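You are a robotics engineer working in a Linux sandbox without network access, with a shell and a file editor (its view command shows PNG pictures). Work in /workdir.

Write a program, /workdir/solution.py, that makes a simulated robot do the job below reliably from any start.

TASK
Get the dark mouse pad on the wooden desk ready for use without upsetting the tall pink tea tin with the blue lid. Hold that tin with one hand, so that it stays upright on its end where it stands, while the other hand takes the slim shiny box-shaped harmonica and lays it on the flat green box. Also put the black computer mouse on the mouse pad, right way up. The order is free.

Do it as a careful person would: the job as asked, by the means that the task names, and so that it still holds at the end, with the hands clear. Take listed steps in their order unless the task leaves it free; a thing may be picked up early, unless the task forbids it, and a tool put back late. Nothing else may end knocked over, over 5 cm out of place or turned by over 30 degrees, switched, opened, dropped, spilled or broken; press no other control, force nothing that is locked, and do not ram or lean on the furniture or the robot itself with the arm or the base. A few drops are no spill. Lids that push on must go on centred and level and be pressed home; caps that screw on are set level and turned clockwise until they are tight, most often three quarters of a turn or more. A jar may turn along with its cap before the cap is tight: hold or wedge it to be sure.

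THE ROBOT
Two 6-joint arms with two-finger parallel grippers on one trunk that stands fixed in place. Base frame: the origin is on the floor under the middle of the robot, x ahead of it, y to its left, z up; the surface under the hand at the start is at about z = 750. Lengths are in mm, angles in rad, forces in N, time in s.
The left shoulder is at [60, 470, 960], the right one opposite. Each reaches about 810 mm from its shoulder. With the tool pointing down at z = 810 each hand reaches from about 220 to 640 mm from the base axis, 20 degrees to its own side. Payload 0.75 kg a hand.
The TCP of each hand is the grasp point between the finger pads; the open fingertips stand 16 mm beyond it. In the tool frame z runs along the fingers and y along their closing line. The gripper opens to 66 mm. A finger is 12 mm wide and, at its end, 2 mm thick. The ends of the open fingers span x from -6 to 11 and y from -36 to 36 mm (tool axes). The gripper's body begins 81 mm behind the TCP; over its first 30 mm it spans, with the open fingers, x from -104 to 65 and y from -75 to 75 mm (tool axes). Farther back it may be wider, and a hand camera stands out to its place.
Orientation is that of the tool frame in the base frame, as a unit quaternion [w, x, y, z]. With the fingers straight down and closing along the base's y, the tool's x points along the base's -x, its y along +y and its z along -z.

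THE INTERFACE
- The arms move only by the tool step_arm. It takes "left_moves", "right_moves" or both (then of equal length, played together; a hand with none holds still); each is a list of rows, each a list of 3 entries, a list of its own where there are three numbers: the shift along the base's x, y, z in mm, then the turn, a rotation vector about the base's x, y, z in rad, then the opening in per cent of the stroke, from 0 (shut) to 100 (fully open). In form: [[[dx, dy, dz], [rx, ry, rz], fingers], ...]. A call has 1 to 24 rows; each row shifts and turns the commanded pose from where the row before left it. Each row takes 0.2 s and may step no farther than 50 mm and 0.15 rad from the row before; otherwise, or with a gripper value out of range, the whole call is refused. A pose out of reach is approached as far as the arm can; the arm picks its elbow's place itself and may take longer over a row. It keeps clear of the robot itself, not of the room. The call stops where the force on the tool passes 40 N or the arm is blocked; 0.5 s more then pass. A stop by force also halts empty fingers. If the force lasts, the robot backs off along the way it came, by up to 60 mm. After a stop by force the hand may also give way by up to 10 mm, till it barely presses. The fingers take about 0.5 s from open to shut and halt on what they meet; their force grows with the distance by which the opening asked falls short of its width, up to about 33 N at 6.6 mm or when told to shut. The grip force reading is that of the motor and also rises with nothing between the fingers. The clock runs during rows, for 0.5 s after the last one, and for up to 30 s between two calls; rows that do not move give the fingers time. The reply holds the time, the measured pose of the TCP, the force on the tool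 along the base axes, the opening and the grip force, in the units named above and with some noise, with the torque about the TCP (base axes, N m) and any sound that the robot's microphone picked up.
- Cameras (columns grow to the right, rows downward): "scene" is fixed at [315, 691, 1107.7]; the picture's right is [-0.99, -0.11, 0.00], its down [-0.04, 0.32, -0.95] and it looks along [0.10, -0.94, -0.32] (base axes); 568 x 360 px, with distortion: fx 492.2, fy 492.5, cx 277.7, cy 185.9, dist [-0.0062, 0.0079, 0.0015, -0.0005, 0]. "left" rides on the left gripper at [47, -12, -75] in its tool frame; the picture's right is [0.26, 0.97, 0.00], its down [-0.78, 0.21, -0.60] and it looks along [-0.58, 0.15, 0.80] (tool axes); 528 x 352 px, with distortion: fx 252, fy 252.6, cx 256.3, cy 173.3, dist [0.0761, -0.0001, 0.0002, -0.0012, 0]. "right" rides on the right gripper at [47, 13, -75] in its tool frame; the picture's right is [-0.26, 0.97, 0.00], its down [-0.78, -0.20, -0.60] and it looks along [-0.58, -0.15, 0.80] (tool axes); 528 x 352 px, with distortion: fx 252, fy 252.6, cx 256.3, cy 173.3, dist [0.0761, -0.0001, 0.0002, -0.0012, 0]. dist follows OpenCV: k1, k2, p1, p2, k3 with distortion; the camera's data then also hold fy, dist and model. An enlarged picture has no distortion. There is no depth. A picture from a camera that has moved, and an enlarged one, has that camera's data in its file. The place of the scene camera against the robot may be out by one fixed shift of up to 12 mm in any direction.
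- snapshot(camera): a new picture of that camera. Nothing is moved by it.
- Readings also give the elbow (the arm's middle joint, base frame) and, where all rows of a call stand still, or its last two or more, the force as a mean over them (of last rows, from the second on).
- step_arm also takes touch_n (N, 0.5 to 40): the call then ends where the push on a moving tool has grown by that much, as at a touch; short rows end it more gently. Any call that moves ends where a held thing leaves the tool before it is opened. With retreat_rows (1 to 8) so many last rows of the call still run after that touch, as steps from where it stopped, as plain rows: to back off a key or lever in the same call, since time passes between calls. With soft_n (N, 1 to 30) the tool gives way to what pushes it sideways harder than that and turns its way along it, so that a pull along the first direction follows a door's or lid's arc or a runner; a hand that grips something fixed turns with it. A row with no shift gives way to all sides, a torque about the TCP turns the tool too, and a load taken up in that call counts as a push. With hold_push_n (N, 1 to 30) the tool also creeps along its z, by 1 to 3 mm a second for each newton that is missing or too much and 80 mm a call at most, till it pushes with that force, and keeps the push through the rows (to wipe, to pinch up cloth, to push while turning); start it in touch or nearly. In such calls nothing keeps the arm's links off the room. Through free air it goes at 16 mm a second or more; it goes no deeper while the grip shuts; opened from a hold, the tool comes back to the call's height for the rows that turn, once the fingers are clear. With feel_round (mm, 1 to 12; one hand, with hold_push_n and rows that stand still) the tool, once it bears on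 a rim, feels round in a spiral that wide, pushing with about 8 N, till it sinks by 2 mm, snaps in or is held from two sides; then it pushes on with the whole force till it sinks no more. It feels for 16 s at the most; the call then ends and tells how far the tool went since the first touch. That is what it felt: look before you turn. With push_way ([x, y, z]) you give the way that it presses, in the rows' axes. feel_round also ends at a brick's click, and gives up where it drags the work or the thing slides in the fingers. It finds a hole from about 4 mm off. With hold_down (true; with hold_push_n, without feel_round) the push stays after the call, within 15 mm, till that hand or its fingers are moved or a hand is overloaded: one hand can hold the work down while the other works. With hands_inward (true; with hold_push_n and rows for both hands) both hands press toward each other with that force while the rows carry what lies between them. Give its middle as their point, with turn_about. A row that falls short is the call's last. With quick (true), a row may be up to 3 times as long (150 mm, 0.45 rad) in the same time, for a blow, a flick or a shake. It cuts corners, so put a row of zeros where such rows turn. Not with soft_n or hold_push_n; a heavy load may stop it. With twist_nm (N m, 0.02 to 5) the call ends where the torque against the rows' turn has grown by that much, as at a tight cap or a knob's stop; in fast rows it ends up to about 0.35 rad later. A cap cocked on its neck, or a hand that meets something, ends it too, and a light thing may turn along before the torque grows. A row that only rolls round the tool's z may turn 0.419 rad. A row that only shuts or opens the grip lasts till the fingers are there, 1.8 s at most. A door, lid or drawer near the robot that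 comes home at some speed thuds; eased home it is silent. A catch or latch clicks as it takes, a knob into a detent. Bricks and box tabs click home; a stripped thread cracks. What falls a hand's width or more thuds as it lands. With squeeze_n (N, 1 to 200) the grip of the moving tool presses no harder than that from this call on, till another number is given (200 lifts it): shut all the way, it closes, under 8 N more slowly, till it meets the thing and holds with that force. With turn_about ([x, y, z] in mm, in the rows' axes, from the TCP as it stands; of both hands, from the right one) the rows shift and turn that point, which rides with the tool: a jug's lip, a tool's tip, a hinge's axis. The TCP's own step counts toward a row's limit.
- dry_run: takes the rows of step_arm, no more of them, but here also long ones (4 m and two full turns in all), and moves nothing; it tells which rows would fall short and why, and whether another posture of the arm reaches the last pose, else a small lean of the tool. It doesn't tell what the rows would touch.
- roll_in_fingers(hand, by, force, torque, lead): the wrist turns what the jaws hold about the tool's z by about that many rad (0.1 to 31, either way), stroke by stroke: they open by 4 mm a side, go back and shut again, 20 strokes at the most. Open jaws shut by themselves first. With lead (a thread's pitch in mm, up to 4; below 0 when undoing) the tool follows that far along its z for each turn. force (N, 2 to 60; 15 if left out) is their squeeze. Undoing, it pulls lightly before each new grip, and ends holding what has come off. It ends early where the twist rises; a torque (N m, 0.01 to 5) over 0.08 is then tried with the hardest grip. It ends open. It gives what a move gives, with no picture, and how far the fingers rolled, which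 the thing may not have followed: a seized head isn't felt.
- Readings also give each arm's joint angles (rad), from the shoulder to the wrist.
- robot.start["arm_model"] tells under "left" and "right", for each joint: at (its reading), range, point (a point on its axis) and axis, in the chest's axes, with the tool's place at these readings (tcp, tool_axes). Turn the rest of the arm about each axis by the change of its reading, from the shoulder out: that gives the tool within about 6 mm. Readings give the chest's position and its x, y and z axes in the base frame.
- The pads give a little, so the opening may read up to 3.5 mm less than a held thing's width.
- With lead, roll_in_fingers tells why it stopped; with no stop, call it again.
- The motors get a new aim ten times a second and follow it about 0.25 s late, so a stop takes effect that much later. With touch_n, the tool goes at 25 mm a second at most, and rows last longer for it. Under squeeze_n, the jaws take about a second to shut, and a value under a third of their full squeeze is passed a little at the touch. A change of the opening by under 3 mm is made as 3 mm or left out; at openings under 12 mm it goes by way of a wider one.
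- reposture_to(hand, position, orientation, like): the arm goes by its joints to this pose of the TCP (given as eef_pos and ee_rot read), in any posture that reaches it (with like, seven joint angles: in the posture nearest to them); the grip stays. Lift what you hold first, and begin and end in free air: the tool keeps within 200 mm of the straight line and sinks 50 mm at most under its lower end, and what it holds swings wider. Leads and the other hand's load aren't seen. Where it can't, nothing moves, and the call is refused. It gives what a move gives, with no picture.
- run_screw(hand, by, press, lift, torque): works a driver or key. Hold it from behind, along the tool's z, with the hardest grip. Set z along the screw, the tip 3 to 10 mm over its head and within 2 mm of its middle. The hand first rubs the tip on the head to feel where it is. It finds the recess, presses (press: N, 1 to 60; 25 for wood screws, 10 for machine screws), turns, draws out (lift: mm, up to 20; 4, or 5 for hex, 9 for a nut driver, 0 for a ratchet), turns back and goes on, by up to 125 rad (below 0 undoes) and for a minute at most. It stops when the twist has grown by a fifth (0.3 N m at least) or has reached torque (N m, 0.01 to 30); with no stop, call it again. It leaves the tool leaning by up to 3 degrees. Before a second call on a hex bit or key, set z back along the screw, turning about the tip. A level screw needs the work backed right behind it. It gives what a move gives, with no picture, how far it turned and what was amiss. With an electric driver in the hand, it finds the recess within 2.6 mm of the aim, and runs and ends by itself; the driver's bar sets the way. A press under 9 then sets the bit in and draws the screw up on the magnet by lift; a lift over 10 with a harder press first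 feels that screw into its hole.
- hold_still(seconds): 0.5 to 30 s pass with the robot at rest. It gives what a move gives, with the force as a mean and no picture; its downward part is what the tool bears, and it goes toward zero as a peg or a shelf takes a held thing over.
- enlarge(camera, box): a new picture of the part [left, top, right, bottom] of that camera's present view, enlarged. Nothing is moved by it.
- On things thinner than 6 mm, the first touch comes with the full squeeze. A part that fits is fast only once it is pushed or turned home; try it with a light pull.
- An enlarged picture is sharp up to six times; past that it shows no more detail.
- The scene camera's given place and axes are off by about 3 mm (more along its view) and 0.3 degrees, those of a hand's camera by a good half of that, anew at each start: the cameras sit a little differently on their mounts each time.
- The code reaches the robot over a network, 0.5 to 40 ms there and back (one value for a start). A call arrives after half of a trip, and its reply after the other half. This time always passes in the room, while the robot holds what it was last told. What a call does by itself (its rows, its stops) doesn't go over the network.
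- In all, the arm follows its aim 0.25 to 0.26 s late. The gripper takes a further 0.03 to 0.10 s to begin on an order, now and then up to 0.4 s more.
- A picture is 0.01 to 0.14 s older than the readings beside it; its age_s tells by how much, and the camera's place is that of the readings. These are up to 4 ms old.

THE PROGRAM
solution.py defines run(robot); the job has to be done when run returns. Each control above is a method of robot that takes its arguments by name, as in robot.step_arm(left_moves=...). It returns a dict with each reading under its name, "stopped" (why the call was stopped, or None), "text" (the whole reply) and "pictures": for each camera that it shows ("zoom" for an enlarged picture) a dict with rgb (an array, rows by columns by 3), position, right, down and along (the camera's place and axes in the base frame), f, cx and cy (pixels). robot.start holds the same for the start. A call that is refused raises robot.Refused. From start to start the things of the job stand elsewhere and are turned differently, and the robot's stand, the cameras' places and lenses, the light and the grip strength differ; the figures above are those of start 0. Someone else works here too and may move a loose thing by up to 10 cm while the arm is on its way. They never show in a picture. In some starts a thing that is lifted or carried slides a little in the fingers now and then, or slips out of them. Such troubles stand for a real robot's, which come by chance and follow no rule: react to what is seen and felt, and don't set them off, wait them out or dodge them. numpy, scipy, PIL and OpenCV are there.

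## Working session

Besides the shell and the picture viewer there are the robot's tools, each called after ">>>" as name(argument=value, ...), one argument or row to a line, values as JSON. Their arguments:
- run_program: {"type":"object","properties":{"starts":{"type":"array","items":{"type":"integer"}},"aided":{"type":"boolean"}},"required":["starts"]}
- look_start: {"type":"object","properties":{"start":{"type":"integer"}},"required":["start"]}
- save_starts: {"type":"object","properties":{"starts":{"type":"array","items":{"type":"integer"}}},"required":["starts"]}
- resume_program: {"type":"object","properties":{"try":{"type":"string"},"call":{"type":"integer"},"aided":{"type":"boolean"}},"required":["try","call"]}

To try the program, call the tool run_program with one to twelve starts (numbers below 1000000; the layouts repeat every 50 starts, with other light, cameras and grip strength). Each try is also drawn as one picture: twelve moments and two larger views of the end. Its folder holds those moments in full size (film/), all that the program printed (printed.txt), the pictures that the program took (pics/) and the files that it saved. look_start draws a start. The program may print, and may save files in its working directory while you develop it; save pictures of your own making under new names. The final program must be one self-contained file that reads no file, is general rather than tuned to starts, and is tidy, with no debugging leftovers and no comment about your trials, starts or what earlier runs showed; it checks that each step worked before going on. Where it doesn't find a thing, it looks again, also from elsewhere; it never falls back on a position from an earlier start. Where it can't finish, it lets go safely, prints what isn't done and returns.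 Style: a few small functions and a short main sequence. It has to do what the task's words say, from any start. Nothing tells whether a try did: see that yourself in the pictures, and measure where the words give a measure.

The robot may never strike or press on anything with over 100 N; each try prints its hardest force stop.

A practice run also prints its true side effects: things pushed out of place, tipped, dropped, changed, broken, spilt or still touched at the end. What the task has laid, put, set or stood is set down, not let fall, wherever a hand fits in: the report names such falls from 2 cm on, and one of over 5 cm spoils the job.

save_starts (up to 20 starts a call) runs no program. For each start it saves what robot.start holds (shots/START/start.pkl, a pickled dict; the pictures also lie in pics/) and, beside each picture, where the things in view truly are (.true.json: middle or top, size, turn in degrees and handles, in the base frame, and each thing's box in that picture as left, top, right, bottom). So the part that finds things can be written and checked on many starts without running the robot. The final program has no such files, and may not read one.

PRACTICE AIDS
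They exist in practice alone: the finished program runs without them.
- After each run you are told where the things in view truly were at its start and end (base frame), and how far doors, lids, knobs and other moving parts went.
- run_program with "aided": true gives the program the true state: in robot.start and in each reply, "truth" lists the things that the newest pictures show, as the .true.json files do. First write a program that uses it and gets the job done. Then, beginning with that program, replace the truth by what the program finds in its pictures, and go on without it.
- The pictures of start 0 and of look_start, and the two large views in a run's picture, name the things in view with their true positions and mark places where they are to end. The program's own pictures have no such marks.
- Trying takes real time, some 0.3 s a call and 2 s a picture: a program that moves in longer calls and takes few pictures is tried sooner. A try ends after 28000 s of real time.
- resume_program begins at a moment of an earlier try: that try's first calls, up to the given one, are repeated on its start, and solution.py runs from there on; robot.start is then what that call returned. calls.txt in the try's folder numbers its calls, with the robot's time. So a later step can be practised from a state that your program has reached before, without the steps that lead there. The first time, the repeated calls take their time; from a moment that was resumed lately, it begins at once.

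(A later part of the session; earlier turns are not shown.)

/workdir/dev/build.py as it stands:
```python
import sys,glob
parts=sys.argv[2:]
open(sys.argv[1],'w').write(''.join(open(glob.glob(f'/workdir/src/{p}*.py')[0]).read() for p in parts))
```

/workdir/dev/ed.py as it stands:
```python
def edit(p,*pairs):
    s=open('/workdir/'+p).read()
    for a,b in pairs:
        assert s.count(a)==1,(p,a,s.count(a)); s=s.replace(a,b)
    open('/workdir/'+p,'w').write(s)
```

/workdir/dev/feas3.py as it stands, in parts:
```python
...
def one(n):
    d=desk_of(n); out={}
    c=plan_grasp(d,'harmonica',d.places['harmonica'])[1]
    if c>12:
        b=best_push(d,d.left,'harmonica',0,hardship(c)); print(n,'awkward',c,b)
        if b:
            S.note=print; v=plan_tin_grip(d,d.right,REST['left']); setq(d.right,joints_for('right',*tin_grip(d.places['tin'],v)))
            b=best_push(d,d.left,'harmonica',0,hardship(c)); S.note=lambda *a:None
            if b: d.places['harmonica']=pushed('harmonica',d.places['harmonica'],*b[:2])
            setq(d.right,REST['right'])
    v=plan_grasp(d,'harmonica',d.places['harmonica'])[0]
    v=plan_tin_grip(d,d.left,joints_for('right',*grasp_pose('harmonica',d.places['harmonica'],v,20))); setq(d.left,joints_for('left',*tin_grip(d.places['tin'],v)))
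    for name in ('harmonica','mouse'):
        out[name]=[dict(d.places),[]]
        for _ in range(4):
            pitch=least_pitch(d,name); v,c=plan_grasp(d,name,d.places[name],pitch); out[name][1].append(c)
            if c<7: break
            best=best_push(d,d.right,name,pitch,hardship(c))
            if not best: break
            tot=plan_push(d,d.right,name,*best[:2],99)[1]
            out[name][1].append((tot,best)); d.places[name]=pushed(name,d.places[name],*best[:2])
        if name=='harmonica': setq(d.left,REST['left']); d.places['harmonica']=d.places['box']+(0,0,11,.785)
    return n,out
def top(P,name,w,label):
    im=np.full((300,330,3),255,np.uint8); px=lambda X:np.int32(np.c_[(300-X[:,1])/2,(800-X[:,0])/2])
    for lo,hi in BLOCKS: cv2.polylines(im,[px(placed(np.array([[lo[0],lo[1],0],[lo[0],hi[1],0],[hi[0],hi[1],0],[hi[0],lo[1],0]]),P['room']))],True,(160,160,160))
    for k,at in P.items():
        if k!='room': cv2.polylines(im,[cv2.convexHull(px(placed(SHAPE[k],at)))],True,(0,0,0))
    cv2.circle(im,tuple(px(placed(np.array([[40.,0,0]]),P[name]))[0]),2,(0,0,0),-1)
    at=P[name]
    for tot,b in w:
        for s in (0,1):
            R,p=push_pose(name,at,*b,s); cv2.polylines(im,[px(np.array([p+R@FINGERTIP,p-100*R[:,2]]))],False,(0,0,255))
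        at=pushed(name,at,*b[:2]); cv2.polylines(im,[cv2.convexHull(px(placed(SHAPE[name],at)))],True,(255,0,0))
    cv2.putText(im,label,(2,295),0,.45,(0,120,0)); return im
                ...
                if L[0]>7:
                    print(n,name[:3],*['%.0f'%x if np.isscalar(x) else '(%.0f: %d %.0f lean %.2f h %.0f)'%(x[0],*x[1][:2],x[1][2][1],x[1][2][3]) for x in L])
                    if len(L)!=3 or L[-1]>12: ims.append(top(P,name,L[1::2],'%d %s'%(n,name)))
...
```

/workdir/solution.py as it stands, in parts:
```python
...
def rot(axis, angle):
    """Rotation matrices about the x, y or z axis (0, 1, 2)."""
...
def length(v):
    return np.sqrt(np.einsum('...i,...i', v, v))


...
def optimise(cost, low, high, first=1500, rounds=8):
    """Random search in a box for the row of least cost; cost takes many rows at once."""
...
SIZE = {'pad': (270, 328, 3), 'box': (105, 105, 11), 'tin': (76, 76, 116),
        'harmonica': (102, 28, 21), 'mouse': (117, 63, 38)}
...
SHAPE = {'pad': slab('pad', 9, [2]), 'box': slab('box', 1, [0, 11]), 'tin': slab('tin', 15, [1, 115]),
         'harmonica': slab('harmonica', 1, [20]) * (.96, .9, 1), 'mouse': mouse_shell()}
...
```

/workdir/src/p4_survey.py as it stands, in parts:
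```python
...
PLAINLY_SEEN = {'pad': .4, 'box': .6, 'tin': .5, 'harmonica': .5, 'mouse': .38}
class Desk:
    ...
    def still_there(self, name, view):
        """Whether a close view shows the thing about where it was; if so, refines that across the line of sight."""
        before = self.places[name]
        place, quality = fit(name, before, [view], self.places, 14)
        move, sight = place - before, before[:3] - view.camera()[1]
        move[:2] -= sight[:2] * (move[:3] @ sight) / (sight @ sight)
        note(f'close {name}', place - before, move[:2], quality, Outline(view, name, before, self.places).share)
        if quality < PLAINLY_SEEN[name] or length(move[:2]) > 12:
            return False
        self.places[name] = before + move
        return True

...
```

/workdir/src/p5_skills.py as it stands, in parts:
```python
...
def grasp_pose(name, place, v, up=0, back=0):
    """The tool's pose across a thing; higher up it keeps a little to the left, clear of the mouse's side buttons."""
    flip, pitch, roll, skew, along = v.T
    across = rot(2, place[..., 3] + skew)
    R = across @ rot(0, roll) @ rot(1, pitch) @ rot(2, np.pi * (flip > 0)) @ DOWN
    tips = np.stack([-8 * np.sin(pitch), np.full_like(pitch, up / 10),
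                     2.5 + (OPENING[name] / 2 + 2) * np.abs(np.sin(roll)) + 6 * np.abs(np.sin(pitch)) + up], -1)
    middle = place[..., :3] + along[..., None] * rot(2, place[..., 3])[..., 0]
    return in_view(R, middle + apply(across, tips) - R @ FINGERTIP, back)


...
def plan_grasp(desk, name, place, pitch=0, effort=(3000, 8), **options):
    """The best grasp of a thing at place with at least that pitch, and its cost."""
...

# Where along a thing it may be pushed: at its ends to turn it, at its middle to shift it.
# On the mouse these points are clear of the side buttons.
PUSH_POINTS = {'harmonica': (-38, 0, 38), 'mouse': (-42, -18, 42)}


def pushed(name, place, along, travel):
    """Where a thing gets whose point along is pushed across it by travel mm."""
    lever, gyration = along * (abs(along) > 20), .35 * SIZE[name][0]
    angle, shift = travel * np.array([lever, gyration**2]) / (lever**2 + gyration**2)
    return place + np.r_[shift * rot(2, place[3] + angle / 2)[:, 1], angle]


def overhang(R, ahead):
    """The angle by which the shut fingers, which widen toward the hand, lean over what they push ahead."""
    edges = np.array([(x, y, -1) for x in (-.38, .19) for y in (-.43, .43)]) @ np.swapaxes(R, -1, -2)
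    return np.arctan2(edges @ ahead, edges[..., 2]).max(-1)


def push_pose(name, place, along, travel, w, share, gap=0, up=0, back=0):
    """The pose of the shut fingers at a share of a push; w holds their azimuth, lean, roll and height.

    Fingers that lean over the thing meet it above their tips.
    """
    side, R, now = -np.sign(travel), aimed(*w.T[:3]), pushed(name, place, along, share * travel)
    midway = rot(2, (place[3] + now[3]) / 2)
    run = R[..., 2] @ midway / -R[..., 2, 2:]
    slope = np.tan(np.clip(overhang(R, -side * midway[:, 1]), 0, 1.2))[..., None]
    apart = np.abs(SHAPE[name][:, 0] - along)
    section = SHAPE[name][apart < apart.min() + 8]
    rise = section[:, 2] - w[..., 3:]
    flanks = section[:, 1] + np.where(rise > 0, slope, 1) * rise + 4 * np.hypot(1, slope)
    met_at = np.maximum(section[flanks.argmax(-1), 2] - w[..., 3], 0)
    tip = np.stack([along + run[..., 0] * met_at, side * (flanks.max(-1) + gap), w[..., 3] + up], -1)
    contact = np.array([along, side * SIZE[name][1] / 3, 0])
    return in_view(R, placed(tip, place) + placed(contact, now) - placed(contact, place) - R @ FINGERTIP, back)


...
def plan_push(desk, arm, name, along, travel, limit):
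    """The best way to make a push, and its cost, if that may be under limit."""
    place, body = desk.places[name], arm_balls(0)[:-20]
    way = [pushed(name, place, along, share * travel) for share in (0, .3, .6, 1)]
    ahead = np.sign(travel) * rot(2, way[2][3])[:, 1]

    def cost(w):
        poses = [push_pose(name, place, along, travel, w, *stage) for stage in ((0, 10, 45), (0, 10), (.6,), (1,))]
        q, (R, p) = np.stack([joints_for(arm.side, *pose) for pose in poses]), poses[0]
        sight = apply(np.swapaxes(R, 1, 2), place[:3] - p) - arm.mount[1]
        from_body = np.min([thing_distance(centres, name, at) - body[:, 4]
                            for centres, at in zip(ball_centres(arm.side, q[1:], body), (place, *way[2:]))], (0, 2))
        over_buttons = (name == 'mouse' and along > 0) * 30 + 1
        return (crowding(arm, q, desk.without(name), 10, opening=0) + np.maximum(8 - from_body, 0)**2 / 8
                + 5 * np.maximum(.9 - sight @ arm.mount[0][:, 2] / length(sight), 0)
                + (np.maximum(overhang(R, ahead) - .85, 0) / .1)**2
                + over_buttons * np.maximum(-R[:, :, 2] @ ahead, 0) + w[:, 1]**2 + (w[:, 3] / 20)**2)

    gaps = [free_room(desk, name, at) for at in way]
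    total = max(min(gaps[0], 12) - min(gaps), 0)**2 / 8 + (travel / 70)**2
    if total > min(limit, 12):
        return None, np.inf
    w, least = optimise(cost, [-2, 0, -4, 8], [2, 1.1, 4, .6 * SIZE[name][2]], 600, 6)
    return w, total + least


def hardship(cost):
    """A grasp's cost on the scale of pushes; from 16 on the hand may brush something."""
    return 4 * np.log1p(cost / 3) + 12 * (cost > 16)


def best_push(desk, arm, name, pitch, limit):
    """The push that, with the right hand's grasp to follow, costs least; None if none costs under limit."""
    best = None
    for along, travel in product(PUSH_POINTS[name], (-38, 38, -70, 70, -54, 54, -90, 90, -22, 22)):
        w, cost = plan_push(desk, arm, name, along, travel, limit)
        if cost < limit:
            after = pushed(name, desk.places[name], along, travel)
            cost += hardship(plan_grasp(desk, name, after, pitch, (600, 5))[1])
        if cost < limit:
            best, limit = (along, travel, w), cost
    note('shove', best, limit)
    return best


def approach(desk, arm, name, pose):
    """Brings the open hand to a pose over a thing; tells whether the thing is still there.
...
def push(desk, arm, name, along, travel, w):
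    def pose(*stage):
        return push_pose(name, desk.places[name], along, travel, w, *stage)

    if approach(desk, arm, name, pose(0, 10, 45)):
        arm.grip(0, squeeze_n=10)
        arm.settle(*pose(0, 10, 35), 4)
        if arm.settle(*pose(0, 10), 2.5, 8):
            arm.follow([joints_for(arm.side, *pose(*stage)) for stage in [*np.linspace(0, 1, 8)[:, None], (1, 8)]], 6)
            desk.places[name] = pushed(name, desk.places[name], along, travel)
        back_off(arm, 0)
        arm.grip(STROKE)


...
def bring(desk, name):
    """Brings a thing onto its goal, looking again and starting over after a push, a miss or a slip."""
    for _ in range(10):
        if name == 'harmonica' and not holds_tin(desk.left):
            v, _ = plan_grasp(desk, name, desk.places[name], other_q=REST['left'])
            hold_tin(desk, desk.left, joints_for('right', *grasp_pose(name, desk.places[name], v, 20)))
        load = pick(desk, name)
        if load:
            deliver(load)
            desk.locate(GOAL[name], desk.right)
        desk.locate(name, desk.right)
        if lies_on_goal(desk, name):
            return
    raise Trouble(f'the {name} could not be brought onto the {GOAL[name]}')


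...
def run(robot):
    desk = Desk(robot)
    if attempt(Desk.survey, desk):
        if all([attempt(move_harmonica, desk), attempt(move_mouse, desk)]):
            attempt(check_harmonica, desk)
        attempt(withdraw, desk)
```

```bash
cd /workdir; for s in 3 47; do grep "TRY\|SKIP\|MISS\|spot\|relocate" runs/036_start$s/notes.txt | cut -c1-200 | uniq -f1 | head -90; done; grep STOP runs/036_start47/notes.txt | cut -c1-30,125-230 | head -30
```

```text
[24] spot [498.98  80.57 753.     0.78] 120.00
[28] relocate [np.float64(-558.161313973297), np.float64(-201.73450521635309), np.float64(-581.8665963166828)]
[30] relocate [np.float64(-652.2887096666827), np.float64(-149.34613281905396), np.float64(-652.2887096666827)]
[32] relocate [np.float64(-698.2544754961004), np.float64(-68.39831517305875), np.float64(-698.2544754961004)]
[34] TRY pitch  0.65 xfront -1 roll  0.00 along -12 [-8.  1.  4.] 61.0 back=0.5 | 54.5 t5 back=1.0! | 54.5 t6 back=1.0 | 0.0 t0 
[36] relocate [np.float64(-738.9238392691889), np.float64(16.679440720862637), np.float64(-738.9238392691889)]
[38] TRY pitch  0.65 xfront  1 roll  0.00 along -12 [-9.  2.  8.] 61.8  | 61.8 t0  | 57.8 t31 back=0.1 | 55.6 t4 back=1.0
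[39] SKIP [ -1.   -0.3   0.    0.  -12.5] 4311.88
[39] SKIP [  1.   -0.3   0.    0.  -12.5] 7783.20
[39] SKIP [ -1.    0.    0.    0.  -12.5] 17034.13
[39] SKIP [  1.    0.    0.    0.  -12.5] 28141.58
[39] SKIP [ -1.    0.5   0.    0.  -12.5] 55136.10
[39] SKIP [  1.    0.5   0.    0.  -12.5] 82205.80
[40] TRY pitch  0.65 xfront -1 roll -0.07 along -12 [-8.  1.  8.] 60.5 back=0.1 | 59.7 t1  | 59.7 t2  | 59.7 t1 
[42] relocate [np.float64(-725.0922314575913), np.float64(-25.59732651280645), np.float64(-725.0922314575913)]
[44] TRY pitch  0.65 xfront  1 roll -0.07 along -12 [-9.  1.  9.] 60.5  | 60.5 t0  | 0.0 t0  | 0.0 t0 
[45] SKIP [ -1.    -0.3   -0.07   0.   -12.5 ] 5422.39
[45] SKIP [  1.    -0.3   -0.07   0.   -12.5 ] 9420.24
[45] SKIP [ -1.     0.    -0.07   0.   -12.5 ] 19092.63
[45] SKIP [  1.     0.    -0.07   0.   -12.5 ] 30981.01
[45] SKIP [ -1.     0.5   -0.07   0.   -12.5 ] 58335.49
[45] SKIP [  1.     0.5   -0.07   0.   -12.5 ] 86250.96
[46] TRY pitch  0.65 xfront -1 roll  0.00 along -7 [-6.  1.  5.] 61.0 back=0.6! | 60.8 t1 back=0.4 | 54.3 t7 back=1.0 | 54.3 t6 back=1.0
[48] TRY pitch  0.66 xfront  1 roll  0.00 along -7 [-0.  2.  7.] 59.9 back=0.2 | 59.9 t1 back=0.2 | 58.9 t7  | 57.2 t12 back=0.1
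[50] relocate [np.float64(-713.1877737389513), np.float64(-44.0619593139875), np.float64(-713.1877737389513)]
[51] SKIP [-1.  -0.3  0.   0.  -7. ] 5626.00
[51] SKIP [ 1.  -0.3  0.   0.  -7. ] 9503.45
[51] SKIP [-1  0  0  0 -7] 19436.06
[51] SKIP [ 1  0  0  0 -7] 31126.32
[51] SKIP [-1.   0.5  0.   0.  -7. ] 59116.72
[51] SKIP [ 1.   0.5  0.   0.  -7. ] 86966.34
[52] TRY pitch  0.65 xfront -1 roll  0.00 along -17 [-15.   1.   5.] 61.8  | 61.8 t1  | 61.8 t1  | 61.8 t1 
[54] relocate [np.float64(-743.6133561519246), np.float64(-6.574187994962932), np.float64(-743.6133561519246)]
[56] TRY pitch  0.65 xfront  1 roll  0.00 along -17 [-12.   1.   7.] 61.8  | 61.8 t1  | 61.6 t4  | 60.2 t12 
[58] relocate [np.float64(-737.7551191430629), np.float64(-4.509015414168671), np.float64(-737.7551191430626)]
[59] SKIP [ -1.   -0.3   0.    0.  -17. ] 5062.27
[59] SKIP [  1.   -0.3   0.    0.  -17. ] 8763.77
[59] SKIP [ -1   0   0   0 -17] 18205.15
[59] SKIP [  1   0   0   0 -17] 29511.47
[59] SKIP [ -1.    0.5   0.    0.  -17. ] 56571.04
[59] SKIP [  1.    0.5   0.    0.  -17. ] 83745.03
[60] MISS [-1.   -0.65 -0.07  0.   -7.  ]
[62] relocate [np.float64(-763.6339918987464), np.float64(16.679440720862694), np.float64(-763.6339918987464)]
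[64] TRY pitch  0.66 xfront  1 roll -0.07 along -7 [-2.  1. 10.] 59.4  | 59.4 t1  | 0.0 t0  | 0.0 t0 
[79] SKIP [-1.   -0.3  -0.07  0.   -7.  ] 60321.33
[89] SKIP [ 1.   -0.3  -0.07  0.   -7.  ] 51040.71
[98] SKIP [-1.    0.   -0.07  0.   -7.  ] 51033.47
[109] SKIP [ 1.    0.   -0.07  0.   -7.  ] 41949.61
[121] SKIP [-1.    0.5  -0.07  0.   -7.  ] 37300.60
[133] SKIP [ 1.    0.5  -0.07  0.   -7.  ] 33456.95
[16] spot [488.24  62.78 753.     0.32] 120.00
[22] relocate [np.float64(-592.863508971027), np.float64(-107.92272929728706), np.float64(-604.7797734959648)]
[24] relocate [np.float64(-629.6726345585386), np.float64(-54.010669010357745), np.float64(-641.070435875216)]
[26] TRY pitch  0.65 xfront -1 roll  0.00 along -12 [-15.  -2.  -1.] 61.6 back=0.8! | 61.6 t2 back=0.8 | 61.6 t0 back=0.8 | 61.6 t2 back=0.8
[28] TRY pitch  0.65 xfront  1 roll  0.00 along -12 [-13.  -1.   1.] 61.8  | 61.8 t1  | 61.8 t2  | 61.8 t1 
[30] relocate [np.float64(-605.450873450264), np.float64(-98.35207810679611), np.float64(-625.2635614144904)]
[31] SKIP [ -1.   -0.3   0.    0.  -12.5] 3009.56
[31] SKIP [  1.   -0.3   0.    0.  -12.5] 5827.42
[31] SKIP [ -1.    0.    0.    0.  -12.5] 12520.78
[31] SKIP [  1.    0.    0.    0.  -12.5] 21540.16
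[31] SKIP [ -1.    0.5   0.    0.  -12.5] 42499.26
[31] SKIP [  1.    0.5   0.    0.  -12.5] 64924.75
[32] TRY pitch  0.64 xfront -1 roll -0.07 along -12 [-15.   1.   5.] 59.4  | 59.4 t0  | 59.4 t1  | 59.4 t1 
[34] relocate [np.float64(-639.6071316422565), np.float64(-54.02056507131244), np.float64(-648.4958610903975)]
[36] TRY pitch  0.64 xfront  1 roll -0.07 along -12 [-15.   0.   4.] 60.9  | 60.3 t14  | 60.3 t14  | 60.3 t13 
[37] SKIP [ -1.    -0.3   -0.07   0.   -12.5 ] 3854.79
[37] SKIP [  1.    -0.3   -0.07   0.   -12.5 ] 7324.82
[37] SKIP [ -1.     0.    -0.07   0.   -12.5 ] 14067.47
[37] SKIP [  1.     0.    -0.07   0.   -12.5 ] 23988.10
[37] SKIP [ -1.     0.5   -0.07   0.   -12.5 ] 44402.49
[37] SKIP [  1.     0.5   -0.07   0.   -12.5 ] 67538.74
[38] TRY pitch  0.64 xfront -1 roll  0.00 along -7 [-9. -1. -1.] 60.3 back=0.9! | 60.3 t1 back=0.9 | 60.3 t0 back=0.9 | 60.3 t1 back=0.9
[40] relocate [np.float64(-622.5088363636553), np.float64(-64.19936539408815), np.float64(-640.031882074601)]
[42] TRY pitch  0.64 xfront  1 roll  0.00 along -7 [-10.  -0.   1.] 61.2  | 61.2 t1  | 61.2 t1  | 61.2 t2 
[44] relocate [np.float64(-628.3883515856131), np.float64(-76.94651478761834), np.float64(-637.731047676601)]
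[49] relocate [np.float64(-718.2249509825657), np.float64(-733.7095991755324), np.float64(-697.1852749481479)]
[52] relocate [np.float64(-654.6804147674579), np.float64(-654.6704147674579), np.float64(-682.3835116582862)]
[17] STOP right 236.90 stopped[-17.5 -20.9   0.1] [ 0.84  1.11  0.68 -0.72  1.41 -2.03]
[22] STOP right 343.40 stopped[-16.2 -25.    0.3] [ 0.97  1.11  0.68 -0.31  1.02  0.79]
[24] STOP right 386.20 stopped[-15.4 -23.7  -0.3] [ 0.98  1.11  0.71 -0.33  0.98  0.81]
[24] STOP right 396.00 stopped[-5.3 -7.5 -1. ] [ 0.98  1.07  0.68 -0.32  1.07  0.77]
[30] STOP right 537.90 stopped[-16.  -24.5  -0.7] [ 0.97  1.13  0.66 -0.3   1.02  0.76]
[34] STOP right 639.10 stopped[ -9.5 -17.2  -0.8] [ 0.97  1.11  0.7  -0.32  0.96  0.77]
[40] STOP right 782.80 stopped[-15.1 -24.2  -1.8] [ 0.97  1.12  0.69 -0.32  0.98  0.77]
[44] STOP right 883.10 stopped[-16.9 -25.5  -0.6] [ 0.97  1.12  0.65 -0.3   1.01  0.74]
[44] STOP right 886.40 stopped[6.3 9.  1.5] [ 0.96  1.11  0.65 -0.32  1.    0.74]
[44] STOP right 892.70 stopped[-3.6 -7.1  0.3] [ 0.96  1.08  0.58 -0.29  1.11  0.69]
[44] STOP right 894.00 stopped[-20.5 -31.7  -1.1] [ 0.96  1.05  0.62 -0.28  1.1   0.7 ]
[49] STOP right 987.10 stopped[1.2 0.4 0.3] [0.79 1.22 0.49 0.49 0.96 2.39]
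[49] STOP right 988.50 stopped[3.5 5.2 0. ] [0.79 1.22 0.48 0.51 0.99 2.36]
[49] STOP right 991.10 stopped[ 2.1  2.2 -0.3] [0.79 1.23 0.5  0.5  0.98 2.36]
[49] STOP right 991.90 stopped[-21.5 -21.1   0.6] [0.79 1.23 0.55 0.51 0.96 2.34]
[49] STOP right 996.80 stopped[-23.9 -24.4   0.1] [0.79 1.17 0.48 0.48 1.06 2.41]
[49] STOP right 998.10 stopped[-24.9 -25.    2.4] [0.79 1.16 0.51 0.46 1.06 2.4 ]
[49] STOP right 1001.30 stoppe [-24.5 -24.5  -0.1] [0.79 1.16 0.49 0.44 1.08 2.41]
[52] STOP right 1056.80 stoppe [-9.  -9.6  2.3] [ 0.79  1.21  0.41  0.53  1.1  -0.96]
[52] STOP right 1058.30 stoppe [-3.7 -3.6  1.5] [ 0.79  1.21  0.38  0.55  1.17 -0.98]
[52] STOP right 1061.40 stoppe [-4.7 -5.6 -0.8] [ 0.79  1.21  0.41  0.55  1.15 -0.99]
[52] STOP right 1062.10 stoppe [-10.4  -8.9  -0.6] [ 0.79  1.21  0.48  0.55  1.12 -1.01]
[52] STOP right 1083.30 stoppe [-15.2 -20.7  -1.4] [ 0.91  1.03  0.51  0.15  1.3  -1.03]
[52] STOP right 1087.40 stoppe [-24.3 -27.8  -2.2] [ 0.87  1.07  0.49  0.26  1.26 -0.99]
[52] STOP right 1090.10 stoppe [-24.2 -28.1  -1.9] [ 0.87  1.1   0.51  0.28  1.23 -0.98]
```

```bash
cd /workdir; cp -r src old/src_033; cd dev; cat ed.py; python - <<'E'
import os; os.chdir('/workdir')
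import sys; sys.path.insert(0,'dev')
from ed import edit
edit('src/p5_skills.py',
('''    """The tool's pose across a thing; higher up it keeps a little to the left, clear of the mouse's side buttons."""
    flip, pitch, roll, skew, along = v.T
''','''    """The tool's pose across a thing.

    To spare the mouse's side buttons it keeps a little to the left while it is higher up, and farther back
    if the wider edge of the fingertips points up at them.
    """
    flip, pitch, roll, skew, along = v.T
    along = along - 5 * ((name == 'mouse') & (flip <= 0) & (pitch < .1))
'''),
('''# Where along a thing it may be pushed: at its ends to turn it, at its middle to shift it.
# On the mouse these points are clear of the side buttons.
PUSH_POINTS = {'harmonica': (-38, 0, 38), 'mouse': (-42, -18, 42)}
''','''# Where along its left and its right side a thing may be pushed: at its ends to turn it, at its middle to shift it.
# On the mouse these points are clear of the side buttons.
PUSH_POINTS = {'harmonica': [(-38, 0, 38)] * 2, 'mouse': [(-42, -18, 42), (-42, -6, 42)]}


def cross_section(name, along):
    apart = np.abs(SHAPE[name][:, 0] - along)
    return SHAPE[name][apart < apart.min() + 8]
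'''),
('''def push_pose(name, place, along, travel, w, share, gap=0, up=0, back=0):
    """The pose of the shut fingers at a share of a push; w holds their azimuth, lean, roll and height.

    Fingers that lean over the thing meet it above their tips.
    """''','''def push_pose(name, place, along, travel, w, share, off=0, up=0, back=0):
    """The pose of the shut fingers at a share of a push; w holds their azimuth, lean, roll, height and gap when off.

    Fingers that lean over the thing meet it above their tips. Tips that start high sink, lest they skid over it.
    """'''),
('''    apart = np.abs(SHAPE[name][:, 0] - along)
    section = SHAPE[name][apart < apart.min() + 8]
    rise = section[:, 2] - w[..., 3:]
''','''    section, height = cross_section(name, along), w[..., 3] - .7 * share**.5 * np.maximum(w[..., 3] - 17, 0)
    rise = section[:, 2] - height[..., None]
'''),
('''    met_at = np.maximum(section[flanks.argmax(-1), 2] - w[..., 3], 0)
    tip = np.stack([along + run[..., 0] * met_at, side * (flanks.max(-1) + gap), w[..., 3] + up], -1)
''','''    met_at = np.maximum(section[flanks.argmax(-1), 2] - height, 0)
    tip = np.stack([along + run[..., 0] * met_at, side * (flanks.max(-1) + off * w[..., 4]), height + up], -1)
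'''),
('((0, 10, 45), (0, 10), (.6,), (1,))]','((0, 1, 45), (0, 1), (.6,), (1,))]'),
('''        over_buttons = (name == 'mouse' and along > 0) * 30 + 1
''',''),
('''    ahead = np.sign(travel) * rot(2, way[2][3])[:, 1]
''','''    ahead = np.sign(travel) * rot(2, way[2][3])[:, 1]
    care = 40 if name == 'mouse' and along > 0 else 1  # the fingers must not come over the mouse's buttons
'''),
('''                + (np.maximum(overhang(R, ahead) - .85, 0) / .1)**2
                + over_buttons * np.maximum(-R[:, :, 2] @ ahead, 0) + w[:, 1]**2 + (w[:, 3] / 20)**2)
''','''                + (np.maximum(overhang(R, ahead) - .85, 0) / .1)**2 + w[:, 1]**2 + (w[:, 3] / 20)**2
                + care * (np.maximum(-R[:, :, 2] @ ahead, 0) + ((10 - w[:, 4]) / 5)**2))
'''),
('''    w, least = optimise(cost, [-2, 0, -4, 8], [2, 1.1, 4, .6 * SIZE[name][2]], 600, 6)
    return w, total + least
''','''    w, least = optimise(cost, [-2, 0, -4, 8, 3], [2, 1.1, 4, cross_section(name, along)[:, 2].max() - 9, 12], 800, 7)
    return w, total + least
'''),
('''    return 4 * np.log1p(cost / 3) + 12 * (cost > 16)''','''    return 2 * np.sqrt(cost) + 12 * (cost > 16)'''),
('''    for along, travel in product(PUSH_POINTS[name], (-38, 38, -70, 70, -54, 54, -90, 90, -22, 22)):
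        w, cost = plan_push(desk, arm, name, along, travel, limit)
        if cost < limit:
            after = pushed(name, desk.places[name], along, travel)
            cost += hardship(plan_grasp(desk, name, after, pitch, (600, 5))[1])
        if cost < limit:
            best, limit = (along, travel, w), cost
''','''    for point, travel in product(range(3), (-38, 38, -70, 70, -54, 54, -90, 90, -22, 22)):
        along = PUSH_POINTS[name][travel > 0][point]
        w, cost = plan_push(desk, arm, name, along, travel, limit)
        if cost < min(limit, 32):
            after = pushed(name, desk.places[name], along, travel)
            cost += hardship(plan_grasp(desk, name, after, pitch, (600, 5))[1])
            if cost < limit:
                best, limit = (along, travel, w), cost
'''),
('approach(desk, arm, name, pose(0, 10, 45))','approach(desk, arm, name, pose(0, 1, 45))'),
('pose(0, 10, 35)','pose(0, 1, 35)'),('pose(0, 10), 2.5','pose(0, 1), 2.5'),('[:, None], (1, 8)]]','[:, None], (1, 1)]]'),
('''    for _ in range(10):
        if name ==''','''    for _ in range(14):
        if name =='''))
edit('src/p4_survey.py',
('''        if quality < PLAINLY_SEEN[name] or length(move[:2]) > 12:''','''        if quality < PLAINLY_SEEN[name] or length(move[:2]) > 12 or abs(move[3]) * SIZE[name][0] > 27:'''))
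E
cd /workdir; python dev/build.py solution.py p1 p2 p3 p4 p5 x0; cd dev; export OMP_NUM_THREADS=1 OPENBLAS_NUM_THREADS=1
sed -i "s/'(%.0f: %d %.0f lean %.2f h %.0f)'%(x\[0\],\*x\[1\]\[:2\],x\[1\]\[2\]\[1\],x\[1\]\[2\]\[3\])/'(%.0f: %d %.0f lean %.2f h %.0f gap %.0f over %.2f)'%(x[0],*x[1][:2],x[1][2][1],x[1][2][3],x[1][2][4],x[2])/; s/out\[name\]\[1\].append((tot,best));/out[name][1].append((tot,best,-np.sign(best[1])*aimed(*best[2][:3])[:,2]@rot(2,pushed(name,d.places[name],best[0],.6*best[1])[3])[:,1]));/; s/for tot,b in w:/for tot,b,_ in w:/" feas3.py; time timeout 550 python feas3.py 46 48 20 30 39 5 12
```

```text
def edit(p,*pairs):
    s=open('/workdir/'+p).read()
    for a,b in pairs:
        assert s.count(a)==1,(p,a,s.count(a)); s=s.replace(a,b)
    open('/workdir/'+p,'w').write(s)
46 mou 1231 (31: -6 90 lean 0.87 h 29 gap 3 over 0.73) 122 (2: -42 -90 lean 0.62 h 11 gap 10 over -0.18) 2
48 mou 1154 (30: 42 54 lean 0.76 h 17 gap 10 over 0.56) 3
20 mou 1087 (8: -42 -90 lean 0.81 h 21 gap 8 over 0.59) 1
30 mou 88 (2: -42 54 lean 0.86 h 14 gap 8 over -0.20) 4
39 mou 204 (8: -42 54 lean 0.79 h 21 gap 7 over 0.64) 1
5 mou 148 (9: -42 -54 lean 0.51 h 14 gap 10 over 0.48) 2
12 mou 53 (2: -42 38 lean 0.54 h 13 gap 11 over 0.45) 1
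real	2m4.058s
user	3m35.234s
sys	0m23.969s
```

```bash
cd /workdir; sed -i 's/care = 40 if/care = 80 if/' src/p5_skills.py; python dev/build.py solution.py p1 p2 p3 p4 p5 x0; cd dev; export OMP_NUM_THREADS=1 OPENBLAS_NUM_THREADS=1; time timeout 550 python feas3.py 48 46
```

```text
48 mou 1154 (16: -6 38 lean 0.87 h 29 gap 6 over 0.66) 382 (2: -42 -54 lean 0.78 h 11 gap 9 over -0.22) 6
46 mou 1231 (31: -6 90 lean 0.87 h 29 gap 3 over 0.73) 122 (2: -42 -90 lean 0.62 h 11 gap 10 over -0.18) 2
real	0m50.911s
user	1m27.845s
sys	0m9.941s
```

View /workdir/dev/m1.png

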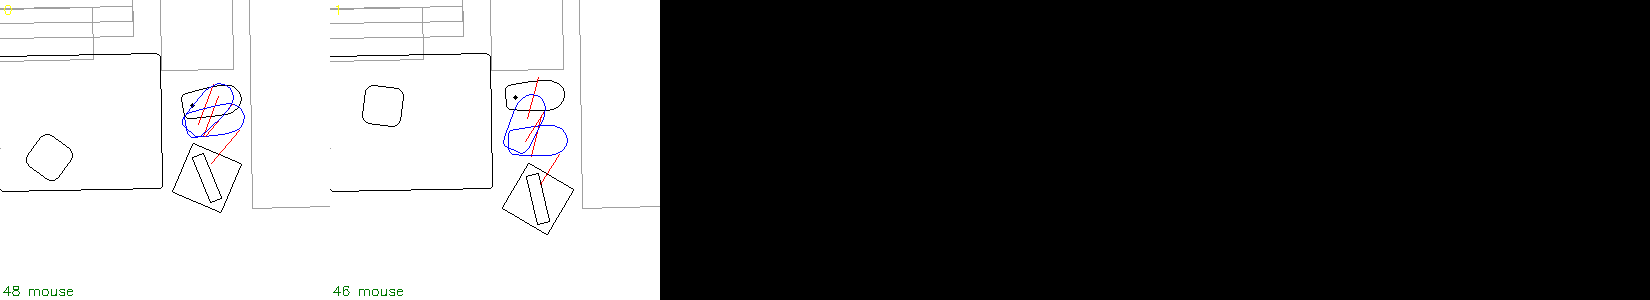

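```bash
cd /workdir; sed -i 's/min(limit, 32)/min(limit, 40)/' src/p5_skills.py; python dev/build.py solution.py p1 p2 p3 p4 p5 x0; cd dev; export OMP_NUM_THREADS=1 OPENBLAS_NUM_THREADS=1; timeout 500 python fake.py 4 2>&1 | tail -5; (nohup python feas3.py > a.txt 2>&1 &)
```

```text
 4  27s rows 900 views 21 [7, 84, 52] | ti 0.0 gr 0.7 ca 0.3 gr 0.9 ca 1.3 | har 2 mouse [-27. -80.] 
```

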